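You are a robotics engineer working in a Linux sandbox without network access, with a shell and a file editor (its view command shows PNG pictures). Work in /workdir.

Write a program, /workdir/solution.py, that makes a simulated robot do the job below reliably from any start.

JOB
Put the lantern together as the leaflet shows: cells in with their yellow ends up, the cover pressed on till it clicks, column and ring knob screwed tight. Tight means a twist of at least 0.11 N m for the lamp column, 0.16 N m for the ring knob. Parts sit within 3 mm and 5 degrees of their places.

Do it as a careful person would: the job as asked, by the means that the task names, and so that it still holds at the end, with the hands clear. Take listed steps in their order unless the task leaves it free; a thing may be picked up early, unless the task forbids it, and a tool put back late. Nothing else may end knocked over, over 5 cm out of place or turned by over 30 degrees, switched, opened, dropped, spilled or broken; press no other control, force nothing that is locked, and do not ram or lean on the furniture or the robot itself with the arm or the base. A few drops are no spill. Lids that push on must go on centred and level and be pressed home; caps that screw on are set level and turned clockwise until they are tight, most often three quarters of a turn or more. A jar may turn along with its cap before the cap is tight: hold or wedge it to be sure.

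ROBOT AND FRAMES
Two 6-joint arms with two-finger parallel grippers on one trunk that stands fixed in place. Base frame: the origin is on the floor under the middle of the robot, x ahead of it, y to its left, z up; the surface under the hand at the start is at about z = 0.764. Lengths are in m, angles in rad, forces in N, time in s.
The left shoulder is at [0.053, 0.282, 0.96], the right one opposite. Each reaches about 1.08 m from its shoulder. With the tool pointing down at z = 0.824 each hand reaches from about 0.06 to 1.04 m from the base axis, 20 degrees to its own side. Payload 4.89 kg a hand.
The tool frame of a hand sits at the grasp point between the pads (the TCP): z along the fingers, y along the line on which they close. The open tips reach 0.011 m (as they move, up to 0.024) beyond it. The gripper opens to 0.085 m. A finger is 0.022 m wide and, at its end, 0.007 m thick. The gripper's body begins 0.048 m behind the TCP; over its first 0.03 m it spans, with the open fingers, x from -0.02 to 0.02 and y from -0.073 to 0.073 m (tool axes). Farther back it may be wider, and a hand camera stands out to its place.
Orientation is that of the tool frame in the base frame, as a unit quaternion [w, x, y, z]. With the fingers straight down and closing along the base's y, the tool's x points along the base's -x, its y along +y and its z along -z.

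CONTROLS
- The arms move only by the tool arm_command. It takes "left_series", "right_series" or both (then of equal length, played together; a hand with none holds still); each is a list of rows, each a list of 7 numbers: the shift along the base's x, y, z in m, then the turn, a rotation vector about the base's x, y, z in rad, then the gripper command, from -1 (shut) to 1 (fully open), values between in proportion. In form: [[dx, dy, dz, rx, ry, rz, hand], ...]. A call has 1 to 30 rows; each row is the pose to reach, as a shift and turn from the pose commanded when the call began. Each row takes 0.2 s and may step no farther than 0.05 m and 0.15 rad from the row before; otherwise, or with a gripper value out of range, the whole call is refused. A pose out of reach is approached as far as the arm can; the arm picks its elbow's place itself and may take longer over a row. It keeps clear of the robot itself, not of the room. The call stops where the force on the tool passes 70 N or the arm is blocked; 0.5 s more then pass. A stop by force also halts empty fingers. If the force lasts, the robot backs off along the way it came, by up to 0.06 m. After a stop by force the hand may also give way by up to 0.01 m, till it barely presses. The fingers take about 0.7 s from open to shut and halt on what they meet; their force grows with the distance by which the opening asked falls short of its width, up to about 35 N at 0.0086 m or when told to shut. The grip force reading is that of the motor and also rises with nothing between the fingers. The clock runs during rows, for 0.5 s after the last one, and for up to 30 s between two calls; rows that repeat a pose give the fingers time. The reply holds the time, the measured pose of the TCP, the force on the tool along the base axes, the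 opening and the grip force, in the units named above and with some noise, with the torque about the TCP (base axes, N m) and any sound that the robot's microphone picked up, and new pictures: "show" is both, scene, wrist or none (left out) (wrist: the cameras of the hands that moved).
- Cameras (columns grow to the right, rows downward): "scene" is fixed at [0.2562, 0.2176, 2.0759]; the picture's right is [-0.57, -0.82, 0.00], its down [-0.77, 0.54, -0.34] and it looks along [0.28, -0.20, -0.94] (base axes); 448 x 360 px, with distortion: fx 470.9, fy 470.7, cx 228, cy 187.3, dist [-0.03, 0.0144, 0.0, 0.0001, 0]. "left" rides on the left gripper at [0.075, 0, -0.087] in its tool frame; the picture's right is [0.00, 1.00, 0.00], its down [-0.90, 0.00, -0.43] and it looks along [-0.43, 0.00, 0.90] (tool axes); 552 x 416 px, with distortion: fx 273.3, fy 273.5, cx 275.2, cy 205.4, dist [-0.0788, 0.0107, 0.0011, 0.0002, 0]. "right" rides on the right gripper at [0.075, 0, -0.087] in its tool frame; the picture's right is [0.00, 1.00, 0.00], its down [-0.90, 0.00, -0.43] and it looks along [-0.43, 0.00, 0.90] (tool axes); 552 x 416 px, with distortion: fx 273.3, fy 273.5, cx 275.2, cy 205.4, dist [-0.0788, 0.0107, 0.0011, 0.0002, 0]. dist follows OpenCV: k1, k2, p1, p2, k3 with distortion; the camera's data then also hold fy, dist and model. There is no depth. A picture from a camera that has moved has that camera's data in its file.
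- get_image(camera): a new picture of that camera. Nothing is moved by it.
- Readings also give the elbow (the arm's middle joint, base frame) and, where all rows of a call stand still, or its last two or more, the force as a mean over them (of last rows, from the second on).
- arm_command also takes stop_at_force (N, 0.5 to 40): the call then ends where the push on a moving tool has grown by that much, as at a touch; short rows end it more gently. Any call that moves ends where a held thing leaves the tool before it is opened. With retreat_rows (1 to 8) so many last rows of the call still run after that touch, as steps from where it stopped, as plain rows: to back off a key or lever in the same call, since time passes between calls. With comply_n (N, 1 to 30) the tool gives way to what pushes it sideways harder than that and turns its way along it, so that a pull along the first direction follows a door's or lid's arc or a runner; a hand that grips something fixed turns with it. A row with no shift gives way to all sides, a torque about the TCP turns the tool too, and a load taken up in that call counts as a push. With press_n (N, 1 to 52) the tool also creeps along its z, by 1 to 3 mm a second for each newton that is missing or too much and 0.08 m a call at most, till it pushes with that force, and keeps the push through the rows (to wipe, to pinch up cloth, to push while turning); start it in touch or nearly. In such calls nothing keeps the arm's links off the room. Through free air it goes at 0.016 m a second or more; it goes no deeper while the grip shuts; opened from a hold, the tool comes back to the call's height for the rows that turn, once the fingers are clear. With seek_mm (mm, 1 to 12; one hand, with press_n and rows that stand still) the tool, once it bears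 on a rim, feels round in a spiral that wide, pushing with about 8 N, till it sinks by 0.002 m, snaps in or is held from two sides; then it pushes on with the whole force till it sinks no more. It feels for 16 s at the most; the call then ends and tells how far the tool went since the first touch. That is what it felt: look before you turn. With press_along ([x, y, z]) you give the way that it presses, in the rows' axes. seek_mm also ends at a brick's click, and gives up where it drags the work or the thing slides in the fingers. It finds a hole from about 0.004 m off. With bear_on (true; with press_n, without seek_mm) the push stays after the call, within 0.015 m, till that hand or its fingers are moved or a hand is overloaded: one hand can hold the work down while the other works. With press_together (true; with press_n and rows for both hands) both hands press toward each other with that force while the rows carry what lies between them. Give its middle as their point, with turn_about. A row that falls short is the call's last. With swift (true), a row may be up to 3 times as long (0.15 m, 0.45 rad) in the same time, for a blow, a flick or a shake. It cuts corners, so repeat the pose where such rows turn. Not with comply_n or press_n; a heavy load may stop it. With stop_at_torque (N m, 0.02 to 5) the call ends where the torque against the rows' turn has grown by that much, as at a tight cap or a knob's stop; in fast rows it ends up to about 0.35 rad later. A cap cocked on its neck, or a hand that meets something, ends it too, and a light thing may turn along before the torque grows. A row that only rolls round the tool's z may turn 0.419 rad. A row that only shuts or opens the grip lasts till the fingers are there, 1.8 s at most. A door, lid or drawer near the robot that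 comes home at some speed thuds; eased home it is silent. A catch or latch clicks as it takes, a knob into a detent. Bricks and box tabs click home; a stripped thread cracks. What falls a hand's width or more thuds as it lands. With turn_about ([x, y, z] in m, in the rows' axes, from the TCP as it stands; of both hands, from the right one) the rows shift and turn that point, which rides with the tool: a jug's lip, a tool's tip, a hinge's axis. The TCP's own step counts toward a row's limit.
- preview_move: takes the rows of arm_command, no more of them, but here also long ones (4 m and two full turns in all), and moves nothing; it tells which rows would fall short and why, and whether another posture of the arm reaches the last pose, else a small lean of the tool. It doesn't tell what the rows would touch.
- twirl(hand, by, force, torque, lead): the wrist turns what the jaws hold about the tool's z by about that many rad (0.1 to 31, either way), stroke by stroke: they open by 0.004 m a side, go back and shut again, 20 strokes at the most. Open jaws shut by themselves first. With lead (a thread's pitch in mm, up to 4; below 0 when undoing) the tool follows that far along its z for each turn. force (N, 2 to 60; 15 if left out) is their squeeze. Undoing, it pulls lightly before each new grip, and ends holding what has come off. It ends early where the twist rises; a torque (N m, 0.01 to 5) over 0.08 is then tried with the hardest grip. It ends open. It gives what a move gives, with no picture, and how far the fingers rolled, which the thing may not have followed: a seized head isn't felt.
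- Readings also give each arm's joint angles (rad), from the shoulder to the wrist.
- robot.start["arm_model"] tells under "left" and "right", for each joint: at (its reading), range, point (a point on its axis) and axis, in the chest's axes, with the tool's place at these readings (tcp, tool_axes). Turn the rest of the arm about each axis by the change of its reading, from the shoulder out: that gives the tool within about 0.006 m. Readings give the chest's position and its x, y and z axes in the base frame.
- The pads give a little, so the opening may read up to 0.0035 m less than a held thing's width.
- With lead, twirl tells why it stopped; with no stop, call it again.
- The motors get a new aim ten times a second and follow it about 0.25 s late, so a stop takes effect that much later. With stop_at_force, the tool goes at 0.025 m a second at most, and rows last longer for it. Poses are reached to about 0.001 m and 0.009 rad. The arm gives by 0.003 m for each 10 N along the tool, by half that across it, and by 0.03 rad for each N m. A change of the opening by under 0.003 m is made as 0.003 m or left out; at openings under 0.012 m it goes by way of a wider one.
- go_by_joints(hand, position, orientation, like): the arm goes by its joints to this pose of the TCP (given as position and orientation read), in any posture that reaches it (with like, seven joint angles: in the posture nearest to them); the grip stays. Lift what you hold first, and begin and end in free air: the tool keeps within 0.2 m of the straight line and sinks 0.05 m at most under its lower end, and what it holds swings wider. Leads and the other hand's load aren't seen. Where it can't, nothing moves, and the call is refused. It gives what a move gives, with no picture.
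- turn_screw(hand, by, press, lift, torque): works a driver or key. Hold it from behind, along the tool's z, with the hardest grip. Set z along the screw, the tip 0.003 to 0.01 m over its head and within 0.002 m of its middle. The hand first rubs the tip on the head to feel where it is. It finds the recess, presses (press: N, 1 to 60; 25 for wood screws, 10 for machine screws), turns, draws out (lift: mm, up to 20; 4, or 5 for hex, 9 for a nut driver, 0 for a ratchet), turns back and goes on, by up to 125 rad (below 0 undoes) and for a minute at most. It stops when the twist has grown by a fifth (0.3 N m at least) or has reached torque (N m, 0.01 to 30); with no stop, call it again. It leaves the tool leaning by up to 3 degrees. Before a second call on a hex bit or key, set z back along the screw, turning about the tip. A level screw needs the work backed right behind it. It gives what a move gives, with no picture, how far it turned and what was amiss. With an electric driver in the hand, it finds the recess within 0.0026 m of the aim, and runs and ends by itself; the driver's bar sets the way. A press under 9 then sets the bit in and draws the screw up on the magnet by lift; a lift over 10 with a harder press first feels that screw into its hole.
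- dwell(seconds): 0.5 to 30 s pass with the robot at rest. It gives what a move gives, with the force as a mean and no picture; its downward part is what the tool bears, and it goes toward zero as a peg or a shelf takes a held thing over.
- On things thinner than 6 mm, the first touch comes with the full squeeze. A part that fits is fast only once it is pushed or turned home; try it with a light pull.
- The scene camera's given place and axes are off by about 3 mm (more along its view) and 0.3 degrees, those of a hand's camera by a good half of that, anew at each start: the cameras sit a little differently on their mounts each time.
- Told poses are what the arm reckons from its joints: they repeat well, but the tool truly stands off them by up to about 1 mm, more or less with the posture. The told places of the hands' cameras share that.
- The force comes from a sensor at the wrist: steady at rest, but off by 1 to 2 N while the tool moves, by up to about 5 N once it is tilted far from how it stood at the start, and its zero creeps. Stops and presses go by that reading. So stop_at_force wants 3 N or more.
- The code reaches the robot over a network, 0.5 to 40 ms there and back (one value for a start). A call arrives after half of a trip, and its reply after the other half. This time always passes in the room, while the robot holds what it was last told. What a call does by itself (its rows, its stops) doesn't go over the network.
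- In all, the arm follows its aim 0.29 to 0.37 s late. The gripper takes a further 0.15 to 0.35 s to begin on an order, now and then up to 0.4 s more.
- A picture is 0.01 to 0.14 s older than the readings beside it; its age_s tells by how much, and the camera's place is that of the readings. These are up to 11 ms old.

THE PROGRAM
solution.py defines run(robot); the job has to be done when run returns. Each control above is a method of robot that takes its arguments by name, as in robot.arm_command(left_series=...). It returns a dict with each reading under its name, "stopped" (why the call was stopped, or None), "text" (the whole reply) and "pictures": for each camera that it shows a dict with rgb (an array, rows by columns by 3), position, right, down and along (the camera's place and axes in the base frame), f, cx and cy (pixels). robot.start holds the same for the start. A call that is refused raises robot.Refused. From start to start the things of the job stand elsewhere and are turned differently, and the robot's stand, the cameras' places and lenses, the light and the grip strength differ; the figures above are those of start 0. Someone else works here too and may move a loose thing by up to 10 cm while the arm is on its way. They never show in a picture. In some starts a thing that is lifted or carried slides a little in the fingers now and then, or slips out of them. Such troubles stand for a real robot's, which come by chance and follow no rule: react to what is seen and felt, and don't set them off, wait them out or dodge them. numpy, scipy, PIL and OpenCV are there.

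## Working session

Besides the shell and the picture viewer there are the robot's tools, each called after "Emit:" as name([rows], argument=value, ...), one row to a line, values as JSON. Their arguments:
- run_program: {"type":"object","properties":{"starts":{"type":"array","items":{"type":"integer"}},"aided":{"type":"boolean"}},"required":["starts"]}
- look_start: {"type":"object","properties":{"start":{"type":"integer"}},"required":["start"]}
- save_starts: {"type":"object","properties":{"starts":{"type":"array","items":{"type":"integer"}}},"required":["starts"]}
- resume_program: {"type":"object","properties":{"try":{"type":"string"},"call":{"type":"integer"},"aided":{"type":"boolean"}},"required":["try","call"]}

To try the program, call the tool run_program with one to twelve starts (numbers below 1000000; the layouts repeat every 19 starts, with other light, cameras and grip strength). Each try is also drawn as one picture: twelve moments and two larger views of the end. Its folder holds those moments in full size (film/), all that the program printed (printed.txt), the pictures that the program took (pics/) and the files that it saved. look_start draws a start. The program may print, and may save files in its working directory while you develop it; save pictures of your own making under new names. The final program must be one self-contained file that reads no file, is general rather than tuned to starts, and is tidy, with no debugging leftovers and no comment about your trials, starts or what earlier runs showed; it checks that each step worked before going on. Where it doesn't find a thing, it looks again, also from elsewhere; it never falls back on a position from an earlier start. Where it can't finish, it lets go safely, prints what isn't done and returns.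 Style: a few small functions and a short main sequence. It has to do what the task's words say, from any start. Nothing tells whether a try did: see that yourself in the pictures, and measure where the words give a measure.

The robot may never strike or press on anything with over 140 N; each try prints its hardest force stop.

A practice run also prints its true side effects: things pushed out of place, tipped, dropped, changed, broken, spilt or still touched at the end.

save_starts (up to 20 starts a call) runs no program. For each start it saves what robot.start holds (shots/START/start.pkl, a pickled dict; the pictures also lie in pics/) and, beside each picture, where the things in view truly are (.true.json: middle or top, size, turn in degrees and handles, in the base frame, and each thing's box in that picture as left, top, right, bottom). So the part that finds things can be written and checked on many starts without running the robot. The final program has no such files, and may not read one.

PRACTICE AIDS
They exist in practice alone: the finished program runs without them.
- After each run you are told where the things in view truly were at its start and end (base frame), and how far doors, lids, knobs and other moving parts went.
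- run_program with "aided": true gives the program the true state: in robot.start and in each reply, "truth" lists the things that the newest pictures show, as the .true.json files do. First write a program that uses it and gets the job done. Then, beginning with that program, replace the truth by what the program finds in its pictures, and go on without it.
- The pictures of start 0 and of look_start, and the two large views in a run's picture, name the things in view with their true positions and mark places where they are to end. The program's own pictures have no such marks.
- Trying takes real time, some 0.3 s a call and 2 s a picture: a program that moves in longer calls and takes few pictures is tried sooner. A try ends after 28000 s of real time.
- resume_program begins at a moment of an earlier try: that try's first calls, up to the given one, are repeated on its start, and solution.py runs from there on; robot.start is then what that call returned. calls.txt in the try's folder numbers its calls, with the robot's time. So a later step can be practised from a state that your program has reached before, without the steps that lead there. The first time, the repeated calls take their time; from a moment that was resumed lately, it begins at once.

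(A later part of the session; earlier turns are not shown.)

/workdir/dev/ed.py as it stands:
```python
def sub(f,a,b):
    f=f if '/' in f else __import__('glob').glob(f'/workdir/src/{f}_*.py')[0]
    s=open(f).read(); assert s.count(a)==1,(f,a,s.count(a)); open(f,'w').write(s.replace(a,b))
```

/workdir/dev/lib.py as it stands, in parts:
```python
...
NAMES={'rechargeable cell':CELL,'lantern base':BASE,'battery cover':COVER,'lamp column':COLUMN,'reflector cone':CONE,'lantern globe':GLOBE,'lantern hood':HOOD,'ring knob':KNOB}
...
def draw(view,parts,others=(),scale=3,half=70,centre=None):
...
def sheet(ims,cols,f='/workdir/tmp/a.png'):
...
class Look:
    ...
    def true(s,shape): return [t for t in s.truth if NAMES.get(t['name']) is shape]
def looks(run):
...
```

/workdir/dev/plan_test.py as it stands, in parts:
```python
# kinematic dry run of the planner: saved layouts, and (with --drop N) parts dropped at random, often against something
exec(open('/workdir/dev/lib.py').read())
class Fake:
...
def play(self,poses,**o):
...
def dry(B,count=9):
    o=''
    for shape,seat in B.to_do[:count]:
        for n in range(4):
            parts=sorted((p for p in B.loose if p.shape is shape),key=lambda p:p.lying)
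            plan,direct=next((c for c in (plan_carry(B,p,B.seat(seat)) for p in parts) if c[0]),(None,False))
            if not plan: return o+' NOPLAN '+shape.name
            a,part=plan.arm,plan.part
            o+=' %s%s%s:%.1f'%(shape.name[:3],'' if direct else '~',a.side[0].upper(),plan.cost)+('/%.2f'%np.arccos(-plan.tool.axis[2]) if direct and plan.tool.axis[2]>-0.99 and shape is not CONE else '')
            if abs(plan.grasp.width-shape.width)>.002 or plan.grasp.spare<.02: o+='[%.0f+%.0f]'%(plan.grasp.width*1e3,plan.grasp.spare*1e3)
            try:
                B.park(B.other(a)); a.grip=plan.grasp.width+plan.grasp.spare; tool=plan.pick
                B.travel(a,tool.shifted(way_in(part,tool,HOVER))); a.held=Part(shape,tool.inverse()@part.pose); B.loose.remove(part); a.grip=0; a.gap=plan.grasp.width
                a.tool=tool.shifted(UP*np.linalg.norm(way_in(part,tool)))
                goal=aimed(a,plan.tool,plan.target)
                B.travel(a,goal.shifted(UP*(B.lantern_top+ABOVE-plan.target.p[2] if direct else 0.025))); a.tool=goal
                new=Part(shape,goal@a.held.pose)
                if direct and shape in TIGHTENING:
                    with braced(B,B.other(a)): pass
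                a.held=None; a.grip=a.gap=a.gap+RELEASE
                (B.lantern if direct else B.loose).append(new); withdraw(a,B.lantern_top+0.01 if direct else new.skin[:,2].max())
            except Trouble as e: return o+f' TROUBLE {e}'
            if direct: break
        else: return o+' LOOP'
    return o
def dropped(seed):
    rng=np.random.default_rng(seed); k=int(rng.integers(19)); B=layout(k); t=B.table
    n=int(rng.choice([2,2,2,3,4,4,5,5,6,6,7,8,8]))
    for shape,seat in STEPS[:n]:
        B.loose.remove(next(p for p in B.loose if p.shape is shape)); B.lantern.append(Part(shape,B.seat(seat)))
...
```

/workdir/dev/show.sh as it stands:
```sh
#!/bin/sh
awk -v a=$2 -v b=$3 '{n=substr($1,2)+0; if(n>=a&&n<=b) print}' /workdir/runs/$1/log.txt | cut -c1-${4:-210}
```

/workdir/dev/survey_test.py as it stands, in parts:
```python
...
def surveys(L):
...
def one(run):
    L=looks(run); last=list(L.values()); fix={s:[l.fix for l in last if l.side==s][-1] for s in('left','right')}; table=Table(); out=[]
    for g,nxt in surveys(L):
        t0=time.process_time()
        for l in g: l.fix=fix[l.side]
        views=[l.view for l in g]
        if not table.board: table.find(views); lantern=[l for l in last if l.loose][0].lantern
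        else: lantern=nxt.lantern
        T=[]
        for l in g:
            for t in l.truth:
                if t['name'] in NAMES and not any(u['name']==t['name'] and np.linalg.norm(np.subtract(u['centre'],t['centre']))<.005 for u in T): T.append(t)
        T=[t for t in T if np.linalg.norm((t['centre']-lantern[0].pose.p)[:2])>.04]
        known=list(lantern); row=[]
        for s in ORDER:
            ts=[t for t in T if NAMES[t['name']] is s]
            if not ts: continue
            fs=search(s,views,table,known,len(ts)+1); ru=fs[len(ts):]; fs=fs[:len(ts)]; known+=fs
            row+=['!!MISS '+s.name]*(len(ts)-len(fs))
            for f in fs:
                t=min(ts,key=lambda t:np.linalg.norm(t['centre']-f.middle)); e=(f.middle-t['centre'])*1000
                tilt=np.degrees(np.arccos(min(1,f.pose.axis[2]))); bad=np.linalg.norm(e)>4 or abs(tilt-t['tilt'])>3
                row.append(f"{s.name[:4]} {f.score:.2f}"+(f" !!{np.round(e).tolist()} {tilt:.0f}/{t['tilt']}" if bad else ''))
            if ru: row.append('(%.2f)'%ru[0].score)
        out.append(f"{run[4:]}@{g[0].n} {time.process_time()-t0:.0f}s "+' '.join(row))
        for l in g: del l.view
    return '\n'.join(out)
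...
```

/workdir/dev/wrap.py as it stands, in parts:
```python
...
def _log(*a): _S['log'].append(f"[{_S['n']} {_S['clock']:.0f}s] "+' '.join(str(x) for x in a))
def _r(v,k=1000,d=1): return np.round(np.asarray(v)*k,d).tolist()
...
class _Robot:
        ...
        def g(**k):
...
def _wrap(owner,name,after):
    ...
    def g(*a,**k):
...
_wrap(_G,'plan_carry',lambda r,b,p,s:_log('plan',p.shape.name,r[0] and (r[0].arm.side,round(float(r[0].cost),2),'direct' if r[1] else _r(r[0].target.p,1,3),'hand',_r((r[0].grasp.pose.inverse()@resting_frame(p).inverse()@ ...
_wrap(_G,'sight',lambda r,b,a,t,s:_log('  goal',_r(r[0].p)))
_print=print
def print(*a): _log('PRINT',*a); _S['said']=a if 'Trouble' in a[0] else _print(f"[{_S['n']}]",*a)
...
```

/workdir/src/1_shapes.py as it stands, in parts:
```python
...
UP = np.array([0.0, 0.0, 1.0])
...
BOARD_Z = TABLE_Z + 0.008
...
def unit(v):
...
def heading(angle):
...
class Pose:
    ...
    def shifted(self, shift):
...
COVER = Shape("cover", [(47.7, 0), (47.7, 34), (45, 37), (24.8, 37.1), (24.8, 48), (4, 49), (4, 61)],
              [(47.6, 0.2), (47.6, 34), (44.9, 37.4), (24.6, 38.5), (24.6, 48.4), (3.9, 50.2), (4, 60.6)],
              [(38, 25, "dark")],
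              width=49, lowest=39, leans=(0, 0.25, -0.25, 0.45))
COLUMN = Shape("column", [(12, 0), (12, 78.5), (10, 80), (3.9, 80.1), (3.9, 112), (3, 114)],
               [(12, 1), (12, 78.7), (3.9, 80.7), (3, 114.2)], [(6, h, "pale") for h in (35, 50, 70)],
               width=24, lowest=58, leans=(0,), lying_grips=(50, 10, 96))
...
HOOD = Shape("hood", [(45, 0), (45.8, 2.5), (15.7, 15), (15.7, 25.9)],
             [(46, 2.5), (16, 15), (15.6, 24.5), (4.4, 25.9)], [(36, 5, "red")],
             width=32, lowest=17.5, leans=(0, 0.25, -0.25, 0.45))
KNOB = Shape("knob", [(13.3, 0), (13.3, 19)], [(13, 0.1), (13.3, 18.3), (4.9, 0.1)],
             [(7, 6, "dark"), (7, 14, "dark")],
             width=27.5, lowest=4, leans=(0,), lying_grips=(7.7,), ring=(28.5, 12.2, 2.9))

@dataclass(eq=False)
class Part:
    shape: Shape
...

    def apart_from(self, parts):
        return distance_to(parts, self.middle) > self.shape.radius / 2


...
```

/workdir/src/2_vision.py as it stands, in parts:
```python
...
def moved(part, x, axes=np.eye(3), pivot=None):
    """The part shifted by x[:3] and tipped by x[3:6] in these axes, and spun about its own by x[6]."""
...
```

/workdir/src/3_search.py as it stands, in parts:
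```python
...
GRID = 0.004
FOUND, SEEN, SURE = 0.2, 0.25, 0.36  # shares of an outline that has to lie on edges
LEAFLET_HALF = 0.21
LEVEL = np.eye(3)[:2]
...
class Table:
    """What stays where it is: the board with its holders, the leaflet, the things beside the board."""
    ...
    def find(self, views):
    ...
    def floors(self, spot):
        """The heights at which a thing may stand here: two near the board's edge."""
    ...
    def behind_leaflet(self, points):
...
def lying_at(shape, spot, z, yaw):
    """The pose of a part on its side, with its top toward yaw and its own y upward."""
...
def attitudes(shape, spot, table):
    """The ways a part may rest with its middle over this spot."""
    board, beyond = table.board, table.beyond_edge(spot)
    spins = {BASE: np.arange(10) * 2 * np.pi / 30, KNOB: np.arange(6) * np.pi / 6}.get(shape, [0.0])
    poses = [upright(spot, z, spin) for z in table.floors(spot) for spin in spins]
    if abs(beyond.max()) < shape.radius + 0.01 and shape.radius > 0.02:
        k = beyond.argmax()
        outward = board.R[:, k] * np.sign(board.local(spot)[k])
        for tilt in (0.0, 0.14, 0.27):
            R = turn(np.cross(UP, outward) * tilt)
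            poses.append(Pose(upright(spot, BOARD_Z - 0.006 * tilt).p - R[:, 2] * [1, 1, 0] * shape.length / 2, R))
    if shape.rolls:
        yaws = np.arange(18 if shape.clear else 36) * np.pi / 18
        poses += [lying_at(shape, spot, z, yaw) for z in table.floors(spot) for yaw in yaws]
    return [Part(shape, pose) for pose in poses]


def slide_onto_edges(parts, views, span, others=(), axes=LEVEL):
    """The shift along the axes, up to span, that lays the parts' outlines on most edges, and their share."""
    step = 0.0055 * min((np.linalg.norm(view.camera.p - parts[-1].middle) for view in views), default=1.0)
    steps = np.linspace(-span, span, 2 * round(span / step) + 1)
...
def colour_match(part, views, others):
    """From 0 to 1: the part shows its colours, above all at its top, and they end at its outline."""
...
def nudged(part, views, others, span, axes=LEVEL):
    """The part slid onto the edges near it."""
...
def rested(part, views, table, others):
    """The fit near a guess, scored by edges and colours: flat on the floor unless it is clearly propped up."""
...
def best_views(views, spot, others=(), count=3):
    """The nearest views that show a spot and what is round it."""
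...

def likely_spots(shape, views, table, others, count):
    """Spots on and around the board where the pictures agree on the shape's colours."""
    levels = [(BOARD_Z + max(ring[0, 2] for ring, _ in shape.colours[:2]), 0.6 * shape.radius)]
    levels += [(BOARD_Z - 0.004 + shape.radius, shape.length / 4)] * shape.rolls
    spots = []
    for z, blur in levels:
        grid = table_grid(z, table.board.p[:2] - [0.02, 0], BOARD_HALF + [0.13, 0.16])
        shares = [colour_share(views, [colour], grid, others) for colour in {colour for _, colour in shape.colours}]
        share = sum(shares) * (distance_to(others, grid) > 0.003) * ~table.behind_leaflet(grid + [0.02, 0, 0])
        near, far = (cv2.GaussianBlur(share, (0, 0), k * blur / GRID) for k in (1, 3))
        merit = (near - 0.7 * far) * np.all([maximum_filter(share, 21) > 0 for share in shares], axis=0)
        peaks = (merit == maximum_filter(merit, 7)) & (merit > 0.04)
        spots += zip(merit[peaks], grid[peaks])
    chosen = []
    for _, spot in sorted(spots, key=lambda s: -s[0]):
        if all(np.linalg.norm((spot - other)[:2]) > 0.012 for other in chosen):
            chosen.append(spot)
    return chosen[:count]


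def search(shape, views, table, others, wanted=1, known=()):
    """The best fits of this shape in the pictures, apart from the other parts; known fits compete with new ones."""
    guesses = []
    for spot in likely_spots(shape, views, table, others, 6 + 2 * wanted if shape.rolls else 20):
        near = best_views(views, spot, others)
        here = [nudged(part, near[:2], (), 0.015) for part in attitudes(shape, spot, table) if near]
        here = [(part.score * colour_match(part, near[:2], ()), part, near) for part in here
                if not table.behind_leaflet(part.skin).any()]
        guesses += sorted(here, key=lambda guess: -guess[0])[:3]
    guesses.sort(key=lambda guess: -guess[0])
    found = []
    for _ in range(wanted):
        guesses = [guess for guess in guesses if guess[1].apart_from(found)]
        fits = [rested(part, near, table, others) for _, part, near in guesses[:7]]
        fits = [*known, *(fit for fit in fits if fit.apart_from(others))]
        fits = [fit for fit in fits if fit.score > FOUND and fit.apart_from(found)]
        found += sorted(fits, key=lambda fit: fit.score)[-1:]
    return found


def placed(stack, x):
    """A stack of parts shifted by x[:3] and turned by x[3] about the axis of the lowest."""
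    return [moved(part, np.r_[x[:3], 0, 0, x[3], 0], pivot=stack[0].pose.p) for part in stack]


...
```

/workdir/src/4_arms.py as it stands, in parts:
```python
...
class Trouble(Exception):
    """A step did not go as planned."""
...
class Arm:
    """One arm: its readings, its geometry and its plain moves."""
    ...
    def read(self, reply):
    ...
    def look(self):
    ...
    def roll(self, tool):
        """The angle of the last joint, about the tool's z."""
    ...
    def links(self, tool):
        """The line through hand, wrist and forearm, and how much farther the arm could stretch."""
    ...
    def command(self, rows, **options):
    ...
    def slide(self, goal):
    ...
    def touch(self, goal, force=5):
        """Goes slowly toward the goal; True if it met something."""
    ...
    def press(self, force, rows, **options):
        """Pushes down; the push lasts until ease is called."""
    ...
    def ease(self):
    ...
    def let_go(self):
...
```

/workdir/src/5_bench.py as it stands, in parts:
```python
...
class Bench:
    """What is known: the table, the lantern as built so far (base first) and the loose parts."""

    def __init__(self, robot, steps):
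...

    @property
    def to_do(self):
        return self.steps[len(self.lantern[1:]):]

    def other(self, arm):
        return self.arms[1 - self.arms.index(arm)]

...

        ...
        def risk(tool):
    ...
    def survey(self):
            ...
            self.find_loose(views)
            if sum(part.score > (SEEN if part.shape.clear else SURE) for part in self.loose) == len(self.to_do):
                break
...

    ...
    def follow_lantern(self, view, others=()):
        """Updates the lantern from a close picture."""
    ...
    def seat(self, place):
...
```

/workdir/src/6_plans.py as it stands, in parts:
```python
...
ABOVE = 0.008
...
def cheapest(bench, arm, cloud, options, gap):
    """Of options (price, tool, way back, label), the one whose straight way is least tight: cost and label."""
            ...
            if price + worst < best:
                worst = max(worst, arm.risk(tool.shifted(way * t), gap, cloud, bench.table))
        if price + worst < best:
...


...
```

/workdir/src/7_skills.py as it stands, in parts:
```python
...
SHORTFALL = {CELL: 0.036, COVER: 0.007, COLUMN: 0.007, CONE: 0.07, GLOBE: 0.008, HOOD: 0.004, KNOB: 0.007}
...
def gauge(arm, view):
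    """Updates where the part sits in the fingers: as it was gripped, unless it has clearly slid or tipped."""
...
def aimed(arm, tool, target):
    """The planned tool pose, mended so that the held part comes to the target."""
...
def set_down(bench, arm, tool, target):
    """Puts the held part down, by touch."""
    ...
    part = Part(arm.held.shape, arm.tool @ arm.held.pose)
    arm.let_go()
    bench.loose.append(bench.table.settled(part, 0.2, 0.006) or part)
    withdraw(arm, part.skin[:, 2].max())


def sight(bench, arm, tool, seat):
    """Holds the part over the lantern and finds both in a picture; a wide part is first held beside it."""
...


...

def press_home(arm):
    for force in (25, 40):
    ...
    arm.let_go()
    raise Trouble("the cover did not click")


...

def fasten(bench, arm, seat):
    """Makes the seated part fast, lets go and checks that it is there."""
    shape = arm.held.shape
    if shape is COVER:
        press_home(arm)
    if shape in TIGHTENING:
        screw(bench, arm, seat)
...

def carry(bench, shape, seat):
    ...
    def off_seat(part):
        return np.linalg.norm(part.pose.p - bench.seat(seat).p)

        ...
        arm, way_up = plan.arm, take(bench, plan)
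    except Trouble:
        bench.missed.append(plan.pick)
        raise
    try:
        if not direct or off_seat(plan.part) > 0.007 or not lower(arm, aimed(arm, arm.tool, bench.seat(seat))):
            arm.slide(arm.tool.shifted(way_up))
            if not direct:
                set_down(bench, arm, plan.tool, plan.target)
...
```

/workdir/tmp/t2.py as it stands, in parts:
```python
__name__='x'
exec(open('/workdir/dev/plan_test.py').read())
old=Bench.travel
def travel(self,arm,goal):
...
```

View /workdir/tmp/a.png

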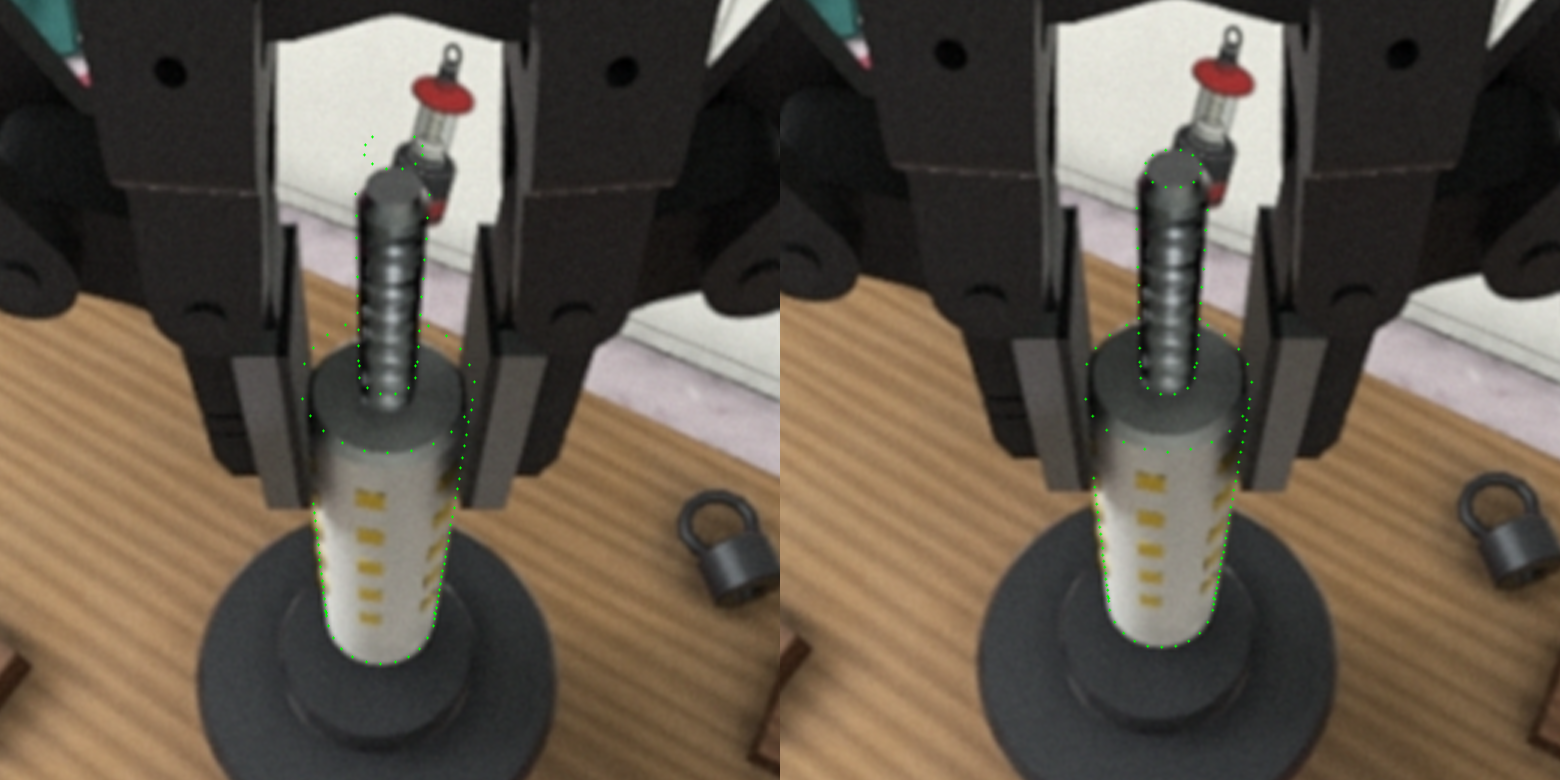

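```bash
cd /workdir && dev/show.sh 025_start31 338 380 200 | grep -v "refit \(hood\|knob\|cone\|globe\)"; cat > tmp/t1.py <<'E'
exec(open('/workdir/dev/lib.py').read())
L=looks('025_start31')
ls=list(L.values())
table=Table(); table.find([l.view for l in ls[:8]])
ks=[k for k in L if 338<k<=375]; print(ks)
views=[L[k].view for k in ks[:8]]
nxt=L[[k for k in L if k>375][0]]
others=nxt.lantern+[p for p in nxt.loose if p.shape in (HOOD,COVER)]
shape=COLUMN
for spot in likely_spots(shape,views,table,others,8):
    near=best_views(views,spot,others)
    here=[nudged(part,near[:2],(),0.015) for part in attitudes(shape,spot,table) if near]
    here=sorted([(part.score*colour_match(part,near[:2],()),part.score,part) for part in here],key=lambda g:-g[0])[:3]
    print(np.round(spot,3),[(round(float(a),2),round(float(b),2),bool(p.lying),np.round(p.middle,3).tolist()) for a,b,p in here])
t=L[ks[3]].true(COLUMN); print(t)
ims=[]
for yaw in (np.pi/2,-np.pi/2):
  p=Part(COLUMN,lying_at(COLUMN,(.746,.075),.772,yaw))
  near=best_views(views,p.middle,others)
  f=rested(p,near,table,others); print(f.score,f.middle,colour_match(f,near,others))
  ims+=[draw(v,[f],others,half=80) for v in near]
sheet(ims,3)
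E
OMP_NUM_THREADS=1 python tmp/t1.py
```

```text
[338 557s]     arm_command r {} p [714.6, 63.1, 969.8] F [0.4, -0.3, -0.1] gap 0.0 STOP ['INDUCED: left the tool']
[338 557s] PRINT Trouble with the column: the column slipped out of the fingers.
[357 583s]   lantern 0.49 last 0.47 [682.5, 119.7, 771.7] err [-0.5, -0.3, -0.3] tilt 0.0/0
[357 583s]   refit column 0.25 moved [-4.0, -7.2, 0.1] err [-67.5, 37.5, 133.8] tilt 2.3/90
[375 617s]   lantern 0.49 last 0.49 [682.7, 119.6, 771.7] err [-0.3, -0.4, -0.3] tilt 0.0/0
[375 617s]   refit column 0.24 moved [5.5, -2.8, 0.1] err [-62.1, 34.7, 133.9] tilt 2.0/90
[375 617s]   refit column 0.22 moved [9.2, -1.2, -0.1] err [-54.2, 43.4, 133.7] tilt 1.8/90
[375 617s] survey hood 0.69 column 0.24 knob 0.68~ cone 0.55 globe 0.44  UNFOUND column [0.746, 0.075, 0.784] tilt 90
[375 617s] plan column ('left', 0.35, 'direct', 'hand', [0.0, 0.0, 82.3], [24.0, 20.0])
[379 636s]   refit column 0.15 moved [-15.3, -12.2, -0.0] err [-77.4, 22.5, 133.9] tilt 1.2/90
[379 636s] PRINT Trouble with the column: the column is no longer where it was.
[342, 344, 346, 348, 351, 353, 355, 357, 360, 362, 364, 366, 369, 371, 373, 375]
[0.881 0.152 0.822] [(0.19, 0.2, True, [0.896, 0.139, 0.776]), (0.19, 0.19, True, [0.891, 0.137, 0.776]), (0.14, 0.14, True, [0.896, 0.139, 0.776])]
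[0.881 0.36  0.822] [(0.07, 0.1, False, [0.881, 0.375, 0.821]), (0.05, 0.06, True, [0.892, 0.369, 0.776]), (0.05, 0.07, True, [0.896, 0.356, 0.776])]
[0.877 0.324 0.822] [(0.14, 0.24, True, [0.886, 0.326, 0.776]), (0.07, 0.14, True, [0.883, 0.328, 0.776]), (0.06, 0.17, True, [0.879, 0.32, 0.776])]
[0.881 0.016 0.822] [(0.16, 0.19, True, [0.894, 0.003, 0.776]), (0.14, 0.17, True, [0.889, 0.001, 0.776]), (0.09, 0.09, True, [0.896, 0.028, 0.776])]
[0.881 0.224 0.822] [(0.1, 0.18, True, [0.881, 0.216, 0.776]), (0.06, 0.12, True, [0.894, 0.209, 0.776]), (0.04, 0.33, True, [0.874, 0.239, 0.776])]
[ 0.965 -0.028  0.822] [(0.12, 0.24, False, [0.95, -0.026, 0.821]), (0.12, 0.22, True, [0.968, -0.018, 0.776]), (0.11, 0.15, True, [0.95, -0.016, 0.776])]
[0.965 0.404 0.822] [(0.14, 0.21, True, [0.978, 0.394, 0.776]), (0.12, 0.18, True, [0.97, 0.416, 0.776]), (0.11, 0.17, True, [0.978, 0.419, 0.776])]
[ 0.773 -0.164  0.822] [(0.18, 0.24, True, [0.784, -0.179, 0.784]), (0.16, 0.25, True, [0.788, -0.177, 0.784]), (0.15, 0.26, True, [0.786, -0.173, 0.784])]
[{'name': 'lamp column', 'centre': [0.746, 0.075, 0.784], 'size': [0.024, 0.024, 0.114], 'yaw': 180.0, 'tilt': 90, 'foot_top_z': [0.77, 0.798]}]
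0.6230116263642419 [0.74564571 0.07427863 0.78405046] 1.0
0.35110947471892817 [0.74558343 0.07222043 0.78403236] 0.9583333333333334
```

View /workdir/tmp/a.png

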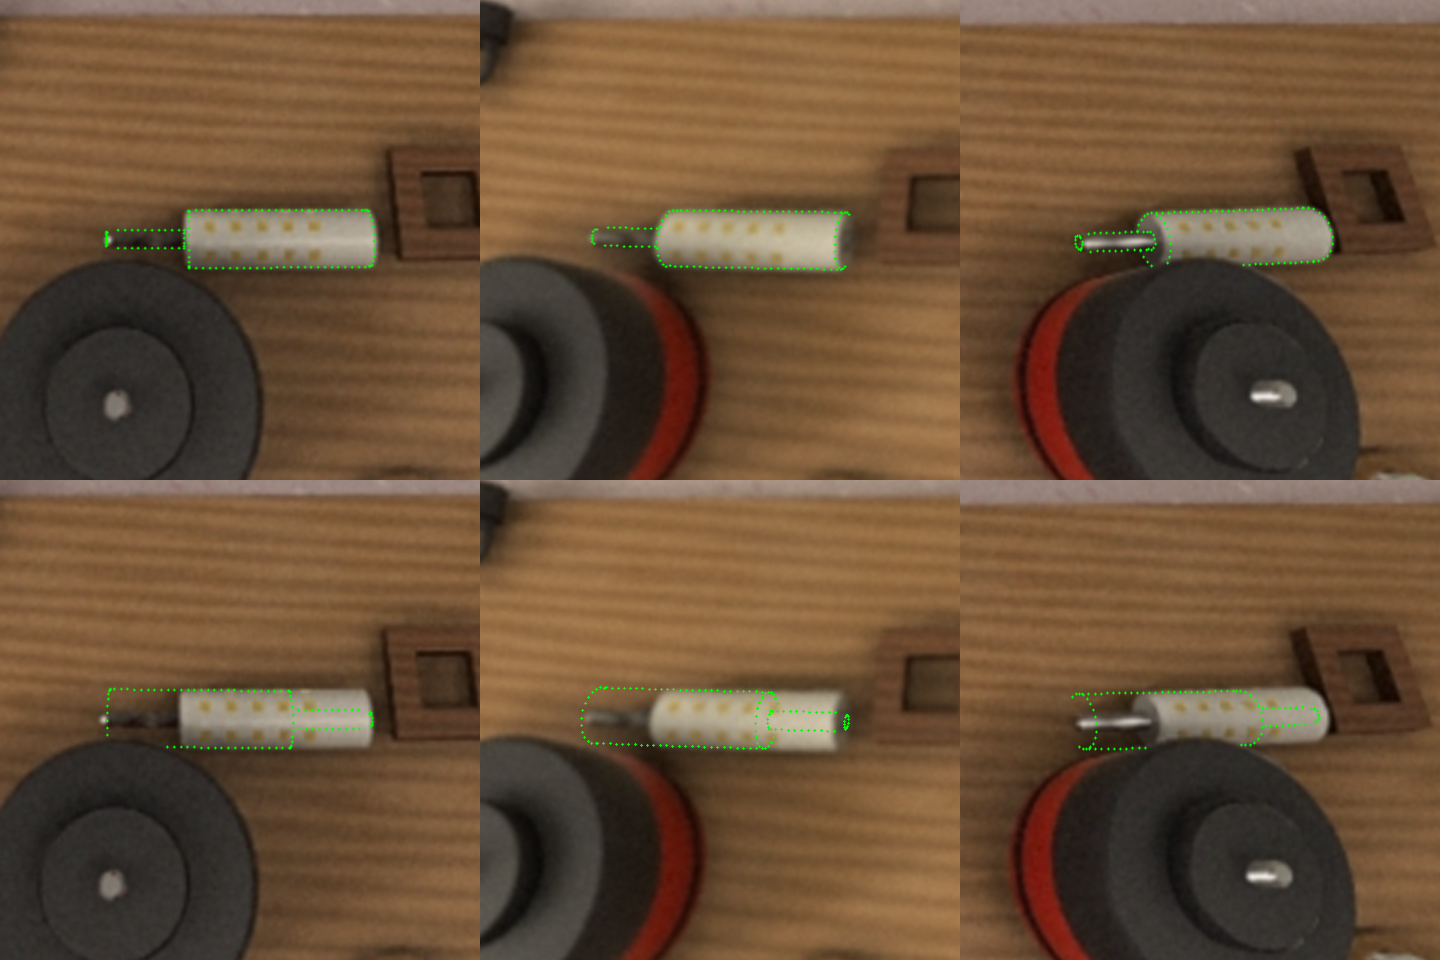

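```bash
cd /workdir && dev/show.sh 025_start29 479 560 200 | grep -v "refit \(hood\|cone\|globe\)"; grep -n "^5[23][0-9] " runs/025_start29/calls.txt | tail -12; echo; dev/show.sh 025_start33 241 310 200 | grep -v "refit \(hood\|knob\|cone\|globe\)"
```

```text
[479 868s]   lantern 0.45 last 0.45 [783.7, -30.6, 772.1] err [-0.3, -0.6, 0.1] tilt 0.0/0
[479 868s]   refit knob 0.22 moved [-7.0, -6.8, 0.4] err [-140.4, 21.6, 203.3] tilt 0.2/112
[479 868s] survey knob 0.46~  UNFOUND knob [0.917, -0.059, 0.783] tilt 112
[479 868s] plan knob ('right', 1.95, [0.688, -0.071, 0.785], 'hand', [-7.2, 0.0, 23.9], [26.6, 20.0])
[483 879s]   refit knob 0.33 moved [1.4, 0.9, 0.1] err [-2.5, -0.1, 2.4] tilt 90.0/112
[485 880s]   refit knob 0.32 moved [-1.4, -1.3, -0.0] err [-3.9, -1.4, 2.4] tilt 90.0/112
[486 882s]     arm_command r {'stop_at_force': 6} p [918.4, -56.7, 805.6] F [0.6, 0.2, -0.5] gap 0.0464  []
[492 893s]   gauge 0.16 [-7.3, -0.2, 23.8] ax [0.939, -0.001, -0.343] err [-3.0, -4.2, 2.7] tilt 89.8/112
[494 896s]     arm_command r {'stop_at_force': 4} p [680.8, -84.2, 805.5] F [0.6, 0.3, 0.9] gap 0.0279 STOP []
[496 898s] plan knob ('left', 1.17, [0.677, -0.09, 0.772], 'hand', [4.7, 0.0, 33.9], [27.5, 20.0])
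[503 914s]   refit knob 0.31 moved [-1.2, 2.2, -0.0] err [-2.6, -2.0, 2.3] tilt 90.0/112
[505 915s]   refit knob 0.32 moved [-0.2, -0.7, -0.0] err [-2.8, -2.8, 2.3] tilt 90.0/112
[506 917s]     arm_command l {'stop_at_force': 6} p [672.5, -95.8, 802.6] F [-2.5, 1.1, 0.9] gap 0.0473  []
[507 919s] PRINT Trouble with the knob: the fingers did not close on the knob.
[528 949s]   lantern 0.48 last 0.54 [783.7, -30.5, 772.1] err [-0.3, -0.5, 0.1] tilt 0.0/0
[528 949s]   refit knob 0.27 moved [-2.0, 16.9, 0.0] err [0.2, 3.2, 2.3] tilt 90.0/112
[528 949s]   refit knob 0.24 moved [-6.5, -5.4, 0.4] err [103.2, 39.0, 203.3] tilt 0.5/112
[528 949s] survey knob 0.49~  UNFOUND knob [0.674, -0.075, 0.783] tilt 112
[528 949s] plan knob ('left', 1.37, [0.661, -0.074, 0.772], 'hand', [4.7, 0.0, 33.9], [27.5, 20.0])
[533 966s] PRINT Trouble with the knob: the left hand fell short of its aim.
[552 996s]   lantern 0.46 last 0.46 [783.6, -30.5, 772.2] err [-0.4, -0.5, 0.2] tilt 0.0/0
[552 996s]   refit knob 0.55 moved [-0.5, -0.6, 0.2] err [-0.9, 0.5, 0.2] tilt 73.5/112
[552 996s]   refit knob 0.20 moved [-8.0, -6.8, -0.1] err [101.7, 37.7, 202.9] tilt 0.4/112
[552 996s] survey knob 0.55~ 
[552 996s] plan knob ('right', 0.51, [0.672, -0.055, 0.785], 'hand', [-7.7, 0.0, 17.7], [26.6, 20.0])
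[556 1005s]   refit knob 0.50 moved [0.7, 0.2, -0.1] err [-0.2, 0.7, 0.2] tilt 74.0/112
[558 1006s]   refit knob 0.42 moved [-0.1, -0.4, -0.2] err [-0.3, 0.3, 0.0] tilt 73.8/112
[559 1008s]     arm_command r {'stop_at_force': 6} p [680.2, -69.2, 803.3] F [0.2, 0.1, -0.3] gap 0.0468  []
528:528 948.8 s get_image
529:529 956.2 s arm_command
530:530 957.7 s arm_command
531:531 962.8 s arm_command
532:532 965.7 s arm_command
533:533 966.5 s arm_command
534:534 967.6 s arm_command
535:535 973.1 s arm_command
536:536 975.4 s arm_command
537:537 975.4 s get_image
538:538 977.5 s arm_command
539:539 977.5 s get_image

[241 379s]   lantern 0.38 last 0.39 [770.2, 93.1, 772.0] err [0.2, -0.9, -0.0] tilt 0.0/0
[241 379s]   refit column 0.27 moved [9.7, -14.2, -0.0] err [2.1, 4.9, 11.9] tilt 1.5/0
[241 379s]   refit column 0.27 moved [0.1, -10.6, -0.3] err [-16.7, 21.6, 11.7] tilt 0.6/0
[241 379s] survey hood 0.64 column 0.27 knob 0.62~ cone 0.48 globe 0.56  UNFOUND cell [0.758, 0.073, 0.81] tilt 0 UNFOUND cell [0.758, 0.115, 0.81] tilt 0 UNFOUND cell [0.794, 0.094, 0.81] tilt 0 UNFO
[241 379s] plan column ('left', 0.39, 'direct', 'hand', [0.0, 0.0, 82.3], [24.0, 20.0])
[245 398s]   refit column 0.23 moved [-6.0, -14.2, -0.0] err [-22.7, 7.4, 11.6] tilt 1.6/0
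[245 398s] PRINT Trouble with the column: the column is no longer where it was.
[262 421s]   lantern 0.44 last 0.44 [769.8, 93.8, 772.0] err [-0.2, -0.2, 0.0] tilt 0.0/0
[262 421s]   refit column 0.22 moved [-7.0, -14.5, -0.2] err [-23.7, 7.1, 11.5] tilt 1.2/0
[262 421s]   refit column 0.28 moved [10.1, -14.0, 0.2] err [-7.1, 18.8, 12.3] tilt 1.7/0
[281 458s]   lantern 0.41 last 0.42 [770.3, 93.1, 772.0] err [0.3, -0.9, 0.0] tilt 0.0/0
[281 458s]   refit column 0.36 moved [4.1, -17.8, -0.1] err [-3.0, 1.0, 12.1] tilt 3.6/0
[281 458s]   refit column 0.26 moved [0.2, -10.2, 0.0] err [-16.5, 21.9, 12.0] tilt 0.5/0
[281 458s] survey hood 0.69 column 0.36 knob 0.60~ cone 0.48 globe 0.57  UNFOUND cell [0.758, 0.073, 0.81] tilt 0 UNFOUND cell [0.758, 0.115, 0.81] tilt 0 UNFOUND cell [0.794, 0.094, 0.81] tilt 0 UNFO
[281 458s] plan column ('left', 0.41, 'direct', 'hand', [-0.0, 0.0, 82.3], [24.0, 20.0])
[285 475s]   refit column 0.59 moved [-0.8, 0.4, -0.2] err [-3.8, 1.4, 11.9] tilt 2.1/0
[287 476s]   refit column 0.47 moved [0.1, -0.5, -0.2] err [-3.7, 0.9, 11.7] tilt 3.2/0
[288 480s]     arm_command l {'stop_at_force': 6} p [782.7, 62.0, 943.4] F [-0.4, 0.1, 0.1] gap 0.0445  []
[292 483s]   gauge 0.42 [2.6, 0.0, 91.0] ax [-0.043, -0.005, -0.999] err [-2.7, 0.1, 3.4] tilt 2.2/4
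[292 483s]   lantern 0.44 last 0.43 [770.4, 93.1, 772.0] err [0.4, -0.9, 0.0] tilt 0.0/0
[292 483s]   goal [769.2, 93.9, 952.0]
[294 486s]     arm_command l {'stop_at_force': 5} p [769.1, 93.8, 960.0] F [-0.5, 0.2, 0.7] gap 0.0241 STOP []
[295 503s]     arm_command l {'press_n': 8, 'press_along': [0, 0, -1], 'seek_mm': 3} p [767.4, 92.0, 959.2] F [1.8, 1.2, 7.0] gap 0.0241  ['the left tool went since the first touch: [-0.0015, -0.0025,
[298 506s]     arm_command l {'stop_at_force': 5} p [767.0, 92.2, 959.2] F [0.8, 0.3, 0.7] gap 0.0241 STOP []
[302 508s]   gauge 0.52 [-0.2, 0.4, 93.6] ax [-0.036, -0.01, -0.999] err [-0.6, -0.3, 0.3] tilt 0.7/1
[302 508s]   lantern 0.26 last 0.19 [777.2, 92.7, 772.0] err [2.2, -0.3, -13.0] tilt 0.0/1
[302 508s]   goal [773.8, 94.1, 954.5]
[304 511s]     arm_command l {'stop_at_force': 5} p [773.9, 94.3, 959.1] F [-0.2, -0.1, -2.5] gap 0.0241 STOP []
[308 520s]     arm_command r {'stop_at_force': 4} p [768.0, 87.2, 866.5] F [-3.0, -0.9, 1.3] gap 0.0643 STOP []
[309 521s]     arm_command r {'press_n': 15, 'press_along': [0, 0, -1], 'bear_on': True} p [767.8, 87.2, 866.2] F [-3.9, -1.8, 14.1] gap 0.0643  []
```

```bash
cd /workdir && python - <<'E'
import sys; sys.path.insert(0,'/workdir/dev')
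from ed import sub
s=open('src/3_search.py').read()
a=s.index('def search('); b=s.index('def placed')
s=s[:a]+'''def best_apart(fits, count):
    """The best of the fits that are not the same thing seen twice."""
    found = []
    for fit in sorted(fits, key=lambda fit: -fit.score):
        if fit.score > FOUND and fit.apart_from(found):
            found.append(fit)
    return found[:count]


def search(shape, views, table, others, wanted=1, known=()):
    """The best fits of a shape beside the other parts. Likely spots are tried by the dozen until the fits are sure."""
    fits = list(known)
    for k, spot in enumerate(likely_spots(shape, views, table, others)):
        if k % 12 == 0 and sum(fit.sure for fit in best_apart(fits, wanted)) == wanted:
            break
        near = best_views(views, spot, others)
        guesses = [nudged(part, near[:2], (), 0.015) for part in attitudes(shape, spot, table) if near]
        guesses = sorted((part for part in guesses if part.score > FOUND), key=lambda part: -part.score)
        guesses = [part for part in guesses if part.apart_from(others) and not table.behind_leaflet(part.skin).any()]
        for part in guesses:
            part.score *= colour_match(part, near[:2], ())
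        guesses = sorted((part for part in guesses if part.score > FOUND / 2), key=lambda part: -part.score)
        fits += [rested(part, near, table, others) for part in guesses[:3]]
    return best_apart(fits, wanted)


'''+s[b:]
s=s.replace('''        guesses = sorted((part for part in guesses if part.score > FOUND), key=lambda part: -part.score)
        guesses = [part for part in guesses if part.apart_from(others) and not table.behind_leaflet(part.skin).any()]
''','''        guesses = [part for part in guesses if part.score > FOUND / 2
                   and part.apart_from(others) and not table.behind_leaflet(part.skin).any()]
''')
open('src/3_search.py','w').write(s)
sub('3','def likely_spots(shape, views, table, others, count):','def likely_spots(shape, views, table, others, count=60):')
sub('3','FOUND, SEEN, SURE = 0.2, 0.25, 0.36  # shares of an outline that has to lie on edges\n','')
sub('1','''@dataclass(eq=False)
class Part:''','''FOUND, SEEN, SURE = 0.2, 0.25, 0.36  # scores: the share of a part's outline that lies on edges in the pictures


@dataclass(eq=False)
class Part:''')
sub('1','''    def apart_from(''','''    @property
    def sure(self):
        return self.score > (SEEN if self.shape.clear else SURE)

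    def apart_from(''')
sub('5','sum(part.score > (SEEN if part.shape.clear else SURE) for part in self.loose)','sum(part.sure for part in self.loose)')
sub('3','''        poses += [lying_at(shape, spot, z, yaw) for z in table.floors(spot) for yaw in yaws]
    return [Part(shape, pose) for pose in poses]
''','''        poses += [lying_at(shape, spot, z, yaw) for z in table.floors(spot) for yaw in yaws]
    parts = [Part(shape, pose) for pose in poses]
    if shape is KNOB:  # on its side, it may also have rolled, or have tipped over onto its ring
        parts += [moved(part, np.array([0, drop, 0, tip, 0, 0, spin]), part.pose.R) for part in parts if part.lying
                  for drop, tip, spin in ((0, 0, 0.7), (0, 0, -0.7), (-0.0023, 0.38, 0))]
    return parts
''')
sub('6','''arm.risk(tool.shifted(way * t), gap, cloud, bench.table))''','''arm.risk(tool.shifted(way * t), gap, cloud, bench.table, arm.held))''')
s=open('src/7_skills.py').read()
a=s.index('def sight('); b=s.index('def press_home')
s=s[:a]+'''def bring_beside(bench, arm, over):
    """Carries the part low to beside the lantern, so that it has less far to fall for most of the way."""
    foot = (over @ arm.held.pose).p[2] - BOARD_Z
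    options = []
    for bearing, height in itertools.product(np.arange(12) * np.pi / 6, (0.03, 0.07)):
        rise = UP * max(foot - height, 0)
        low = over.shifted(heading(bearing) * (0.085 + arm.held.shape.radius) - rise)
        options.append((10 * np.linalg.norm((low.p - arm.tool.p)[:2]) + 20 * height, low, rise, low))
    low = cheapest(bench, arm, bench.cloud(arm), options, arm.gap)[1]
    if low:
        bench.travel(arm, low)


def sight(bench, arm, tool, seat, rise):
    """Holds the part over the lantern and finds both in a picture; a wide part is first held beside it."""
    offsets = [rise]
    if arm.held.shape.radius > 0.04:
        goal, cloud = aimed(arm, tool, bench.seat(seat)), bench.cloud(arm)
        asides = [rise + tool.R @ aside * [1, 1, 0] for aside in ([-0.08, 0, 0], [0, 0.1, 0], [0, -0.1, 0], [0.08, 0, 0])]
        risks = [min(arm.risk(goal.shifted(aside), arm.gap, cloud, bench.table), 9) for aside in asides]
        offsets.insert(0, asides[np.argmin(np.round(np.add(risks, 0.3)))])
    for offset in offsets:
        bench.travel(arm, aimed(arm, tool, bench.seat(seat)).shifted(offset))
        view = arm.look()
        bench.follow_lantern(view, [gauge(arm, view)])
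    return aimed(arm, tool, bench.seat(seat))


def caught(arm, unloaded):
    """Tries the held part with a light pull; True if it has taken hold, so that the lantern comes along."""
    arm.command([[0, 0, 0.005, 0, 0, 0]] * 5)
    weight = unloaded - arm.push
    arm.touch(arm.tool.shifted(UP * -0.01))
    return weight > 1.8


def lower(arm, goal):
    """Lowers the held part, feeling for the opening if it stands on a rim. True if it comes to its seat."""
    unloaded = arm.push
    for feel in (False, True):
        if feel:
            arm.press(8, 2, seek_mm=3)
            arm.ease()
        if not arm.touch(arm.tool.shifted(UP * (goal.p[2] - 0.006 - arm.tool.p[2]))):
            return False
        if arm.tool.p[2] - goal.p[2] < SHORTFALL[arm.held.shape] or caught(arm, unloaded):
            return True
    return False


def insert(bench, arm, tool, seat):
    """Brings the held part over the lantern and down onto its seat."""
    rise = UP * (bench.lantern_top + ABOVE - bench.seat(seat).p[2])
    bring_beside(bench, arm, aimed(arm, tool, bench.seat(seat)).shifted(rise))
    for _ in range(3):
        goal = sight(bench, arm, tool, seat, rise)
        arm.slide(goal.shifted(rise - UP * 0.002))
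        if lower(arm, goal):
            return
        arm.slide(arm.tool.shifted(UP * (goal.p[2] + rise[2] - arm.tool.p[2])))
    raise Trouble(f"the {arm.held.shape.name} does not go onto its seat")


'''+s[b:]
open('src/7_skills.py','w').write(s)
sub('7','''    arm.let_go()
    raise Trouble("the cover did not click")''','''    raise Trouble("the cover did not click")''')
sub('7','''np.linalg.norm(part.pose.p - bench.seat(seat).p)''','''np.linalg.norm((part.pose.p - bench.seat(seat).p)[:2])''')
sub('7','''        fasten(bench, arm, seat)
        return True
    finally:
        if arm.held:
            set_down(bench, arm, plan.pick, plan.part.pose)
''','''    except Trouble:
        if arm.held:
            set_down(bench, arm, plan.pick, plan.part.pose)
        raise
    fasten(bench, arm, seat)
    return True
''')
W='/workdir/dev/wrap.py'
sub(W,"""_wrap(_G,'sight',lambda r,b,a,t,s:_log('  goal',_r(r[0].p)))""","""_wrap(_G,'sight',lambda r,b,a,t,s,z:_log('  goal',_r(r.p)))
_wrap(_G,'bring_beside',lambda r,b,a,o:_log('  beside',_r(a.tool.p-o.p,d=0)))
_wrap(_G,'caught',lambda r,a,u:_log('  caught',r,u))
_follow=Arm.follow
def _f(s,poses):
    try: _follow(s,poses)
    except Trouble as e:
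        if 'short' in str(e): _log('  SHORT goal',_r(poses[-1].p),_r(poses[-1].axis,1,2),'roll %.2f slack %.3f'%(s.roll(poses[-1]),s.links(poses[-1])[1]),'at',_r(s.tool.p),_r(s.tool.axis,1,2),s.text)
        raise
Arm.follow=_f""")
sub('/workdir/dev/plan_test.py',"""                B.travel(a,goal.shifted(UP*(B.lantern_top""","""                if direct:
                    over=goal.shifted(UP*(B.lantern_top+ABOVE-plan.target.p[2])); zs=[]; p0=a.tool.p
                    def spy(poses,**k): zs.extend((p@a.held.pose).p[2]-BOARD_Z for p in poses); return play(a,poses)
                    a.play=spy; bring_beside(B,a,over); del a.play
                    ang=np.degrees(np.arccos(unit((p0-over.p)[:2])@unit((a.tool.p-over.p)[:2])))
                    o+='{%.0f,%.0f,%.0fd}'%(max(zs)*100,zs[-1]*100,ang) if zs else '{none}'
                B.travel(a,goal.shifted(UP*(B.lantern_top""")
E
OMP_NUM_THREADS=1 timeout 550 python dev/plan_test.py $(seq 0 18) | sed 's/ [a-z]*~[LR]:[0-9.]*//g; s/:[0-9.]*//g'
```

```text
0  celL{3,3,12d} celL{3,3,10d} celR{3,3,1d} covL{3,3,4d} colR{5,3,0d} conR{3,3,2d} gloR{6,3,18d} hooR{3,3,9d} knoR{7,7,29d} 4s
1  celL{10,3,3d} celL{3,3,1d} celL{3,3,0d} covL{3,3,1d} colR{6,3,0d} conR{3,3,13d} gloR/0.25{6,3,20d} hooL{3,3,4d} knoL{12,7,45d} 3s
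2  celL{5,3,12d} celR{3,3,1d} celL{5,3,2d} covR/0.25{3,3,13d} colR{5,3,0d} conR{3,3,1d} gloR{6,3,14d} hooR{4,3,8d} knoR{10,7,24d} 3s
3  celL{8,3,20d} celL{3,3,1d} celR{3,3,1d} covL{3,3,11d} colR{5,3,0d} conR{8,3,66d} gloR{4,3,5d} hooR{4,3,16d} knoR{10,7,24d} 4s
4  celR{3,3,4d} celR{3,3,4d} celR{3,3,4d} covL{3,3,5d} colR{5,3,0d} conR{3,3,6d} gloR{6,3,11d} hooR{3,3,0d} knoR{7,7,15d} 5s
5  celL{8,3,12d} celL{3,3,0d} celR{3,3,14d} covL{3,3,6d} colR{6,3,0d} conR{3,3,13d} gloR{6,3,13d} hooR{3,3,3d} knoR{7,7,18d} 4s
6  celL{10,3,9d} celR{3,3,3d} celL{5,3,6d} covL{3,3,15d} colR{5,3,0d} conR{3,3,16d} gloR{6,3,23d} hooR{3,3,3d} knoR{10,7,24d} 3s
7  celL{5,3,11d} celL{5,3,8d} celR{3,3,1d} covL{6,3,24d} colR{6,3,0d} conR{3,3,9d} gloR/0.25{6,3,17d} hooR{3,3,10d} knoL{10,7,6d} 4s
8  celR{3,3,17d} celL{5,3,1d} celL{3,3,5d} covL{3,3,10d} colR{5,3,0d} conR{3,3,4d} gloR{6,3,26d} hooR{3,3,0d} knoL{10,7,71d} 4s
9  celL{10,3,14d} celL{3,3,4d} celL{5,3,7d} covL{3,3,19d} colR{5,3,30d} conR{3,3,8d} gloR/0.25{6,3,1d} hooL{3,3,27d} knoL{15,7,55d} 5s
10  celL{3,3,6d} celL{3,3,2d} celL{5,3,7d} covL/0.25{3,3,9d} colR{5,3,0d} conR{5,3,8d} gloR{4,3,18d} hooR{3,3,9d} knoR{7,7,12d} 4s
11  celL{5,3,30d} celL{3,3,3d} celL{3,3,1d} covL{3,3,10d} colR{5,3,0d} conR{3,3,50d} gloR{3,3,12d} hooR{4,3,13d}[44+20] knoR{7,7,22d} 4s
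12  celL{5,3,8d} celL{3,3,12d} celL{3,3,1d} covL{3,3,5d} colR{5,3,0d} conR{3,3,3d} gloR{6,3,15d} hooR{3,3,8d} knoL{7,7,6d} 4s
13  celR{10,3,2d} celL{3,3,2d} celL{5,3,7d} covL/0.25{3,3,1d} colR{5,3,0d} conR{3,3,10d} gloR/0.65{6,3,12d} hooR{4,3,15d} knoR{10,7,12d} 4s
14  celL{3,3,5d} celL{3,3,11d} celL{3,3,1d} covL{3,3,3d} colR{5,3,30d} conR{3,3,11d} gloL{4,3,20d} hooR/0.25{4,3,8d} knoL{15,7,55d} 4s
15  celL{8,3,11d} celL{3,3,1d} celR{3,3,1d} covL{3,3,1d} colR{5,3,0d} conR{10,7,36d} gloR{3,3,0d} hooR{4,3,11d} knoR{12,7,25d} 4s
16  celL{8,3,4d} celL{5,3,2d} celR{3,3,1d} covL{3,3,27d} colR{5,3,0d} conR{8,3,34d} gloR{4,3,1d} hooR{3,3,13d} knoL{10,7,40d} 3s
17  celL{10,3,4d} celL{3,3,5d} celL{5,3,8d} covL{3,3,7d} colR{6,3,0d} conR{3,3,13d} gloR{6,3,16d} hooR{3,3,16d} knoR{10,7,18d} 3s
18  celL{5,3,13d} celR{3,3,16d} celR{5,3,6d} covL{3,3,17d} colR{5,3,0d} conR{5,3,28d} gloR/0.25{6,3,26d} hooR{4,3,5d} knoR{10,7,12d} 4s
```

```bash
cd /workdir && python - <<'E'
import sys; sys.path.insert(0,'/workdir/dev')
from ed import sub
T='/workdir/dev/survey_test.py'
sub(T,"fs=search(s,views,table,known,len(ts)+1); ru=fs[len(ts):]; fs=fs[:len(ts)]; known+=fs","fs=search(s,views,table,known,len(ts)); ru=[]; known+=fs")
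sub(T,"    for g,nxt in surveys(L):\n","    seen=[]\n    for g,nxt in surveys(L):\n        key=sorted({(t['name'],tuple(np.round(t['centre'],2))) for l in g for t in l.truth if t['name'] in NAMES})\n        if seen.count(key)>1: continue\n        seen.append(key)\n")
sub(T,"T=[t for t in T if np.linalg.norm((t['centre']-lantern[0].pose.p)[:2])>.04]","T=[t for t in T if np.linalg.norm((t['centre']-lantern[0].pose.p)[:2])>.04 and t['centre'][2]>.7]")
sub(T,"""row.append(f"{s.name[:4]} {f.score:.2f}"+(f" !!{np.round(e).tolist()} {tilt:.0f}/{t['tilt']}" if bad else ''))""","""row+=[f"{s.name[:4]} {f.score:.2f}"+(f" !!{np.round(e).tolist()} {tilt:.0f}/{t['tilt']}" if bad else '')]*bool(bad or not f.sure)""")
E
(OMP_NUM_THREADS=1 python dev/survey_test.py 025 024 023 019 > tmp/survey.txt 2>&1 &) ; sleep 560; cat tmp/survey.txt | tr '\n' ';'
```

```text
start11@3 19s ;start12@3 19s ;start12@198 13s ;start14@3 19s ;start5@3 18s ;start7@3 18s ;start7@89 19s ;start9@3 18s ;start15@3 21s ;start15@199 12s ;start16@3 19s ;start16@32 17s ;start17@3 17s ;start17@71 16s ;start17@100 16s ;start17@136 16s ;start17@154 15s ;start18@3 17s ;start19@3 19s ;start19@53 18s ;start19@71 16s ;start19@119 18s ;start19@233 19s ;start20@3 15s ;start21@3 21s ;start21@110 18s ;start21@199 12s ;start22@3 21s ;start23@3 19s ;start25@3 18s ;start24@3 18s ;start24@41 19s cell 0.36 !!MISS globe;start24@153 16s ;start24@223 14s cone 0.23 !![1.0, -1.0, -0.0] 0/180;start24@241 12s cone 0.27 !![-1.0, 1.0, -0.0] 0/180;start24@498 10s ;start24@516 11s ;start26@3 20s ;start26@188 13s ;start26@235 12s ;start26@286 10s ;start26@304 10s ;start27@3 18s ;start27@158 17s ;start27@188 17s ;start27@218 14s ;start27@236 13s ;start30@3 21s ;start30@56 18s ;start30@74 18s ;start30@144 17s ;start30@162 18s ;start30@458 18s ;start30@476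 15s ;start28@3 16s ;start28@41 17s ;start28@75 17s ;start28@118 16s ;start28@187 14s ;start28@265 13s ;start28@283 11s ;
```

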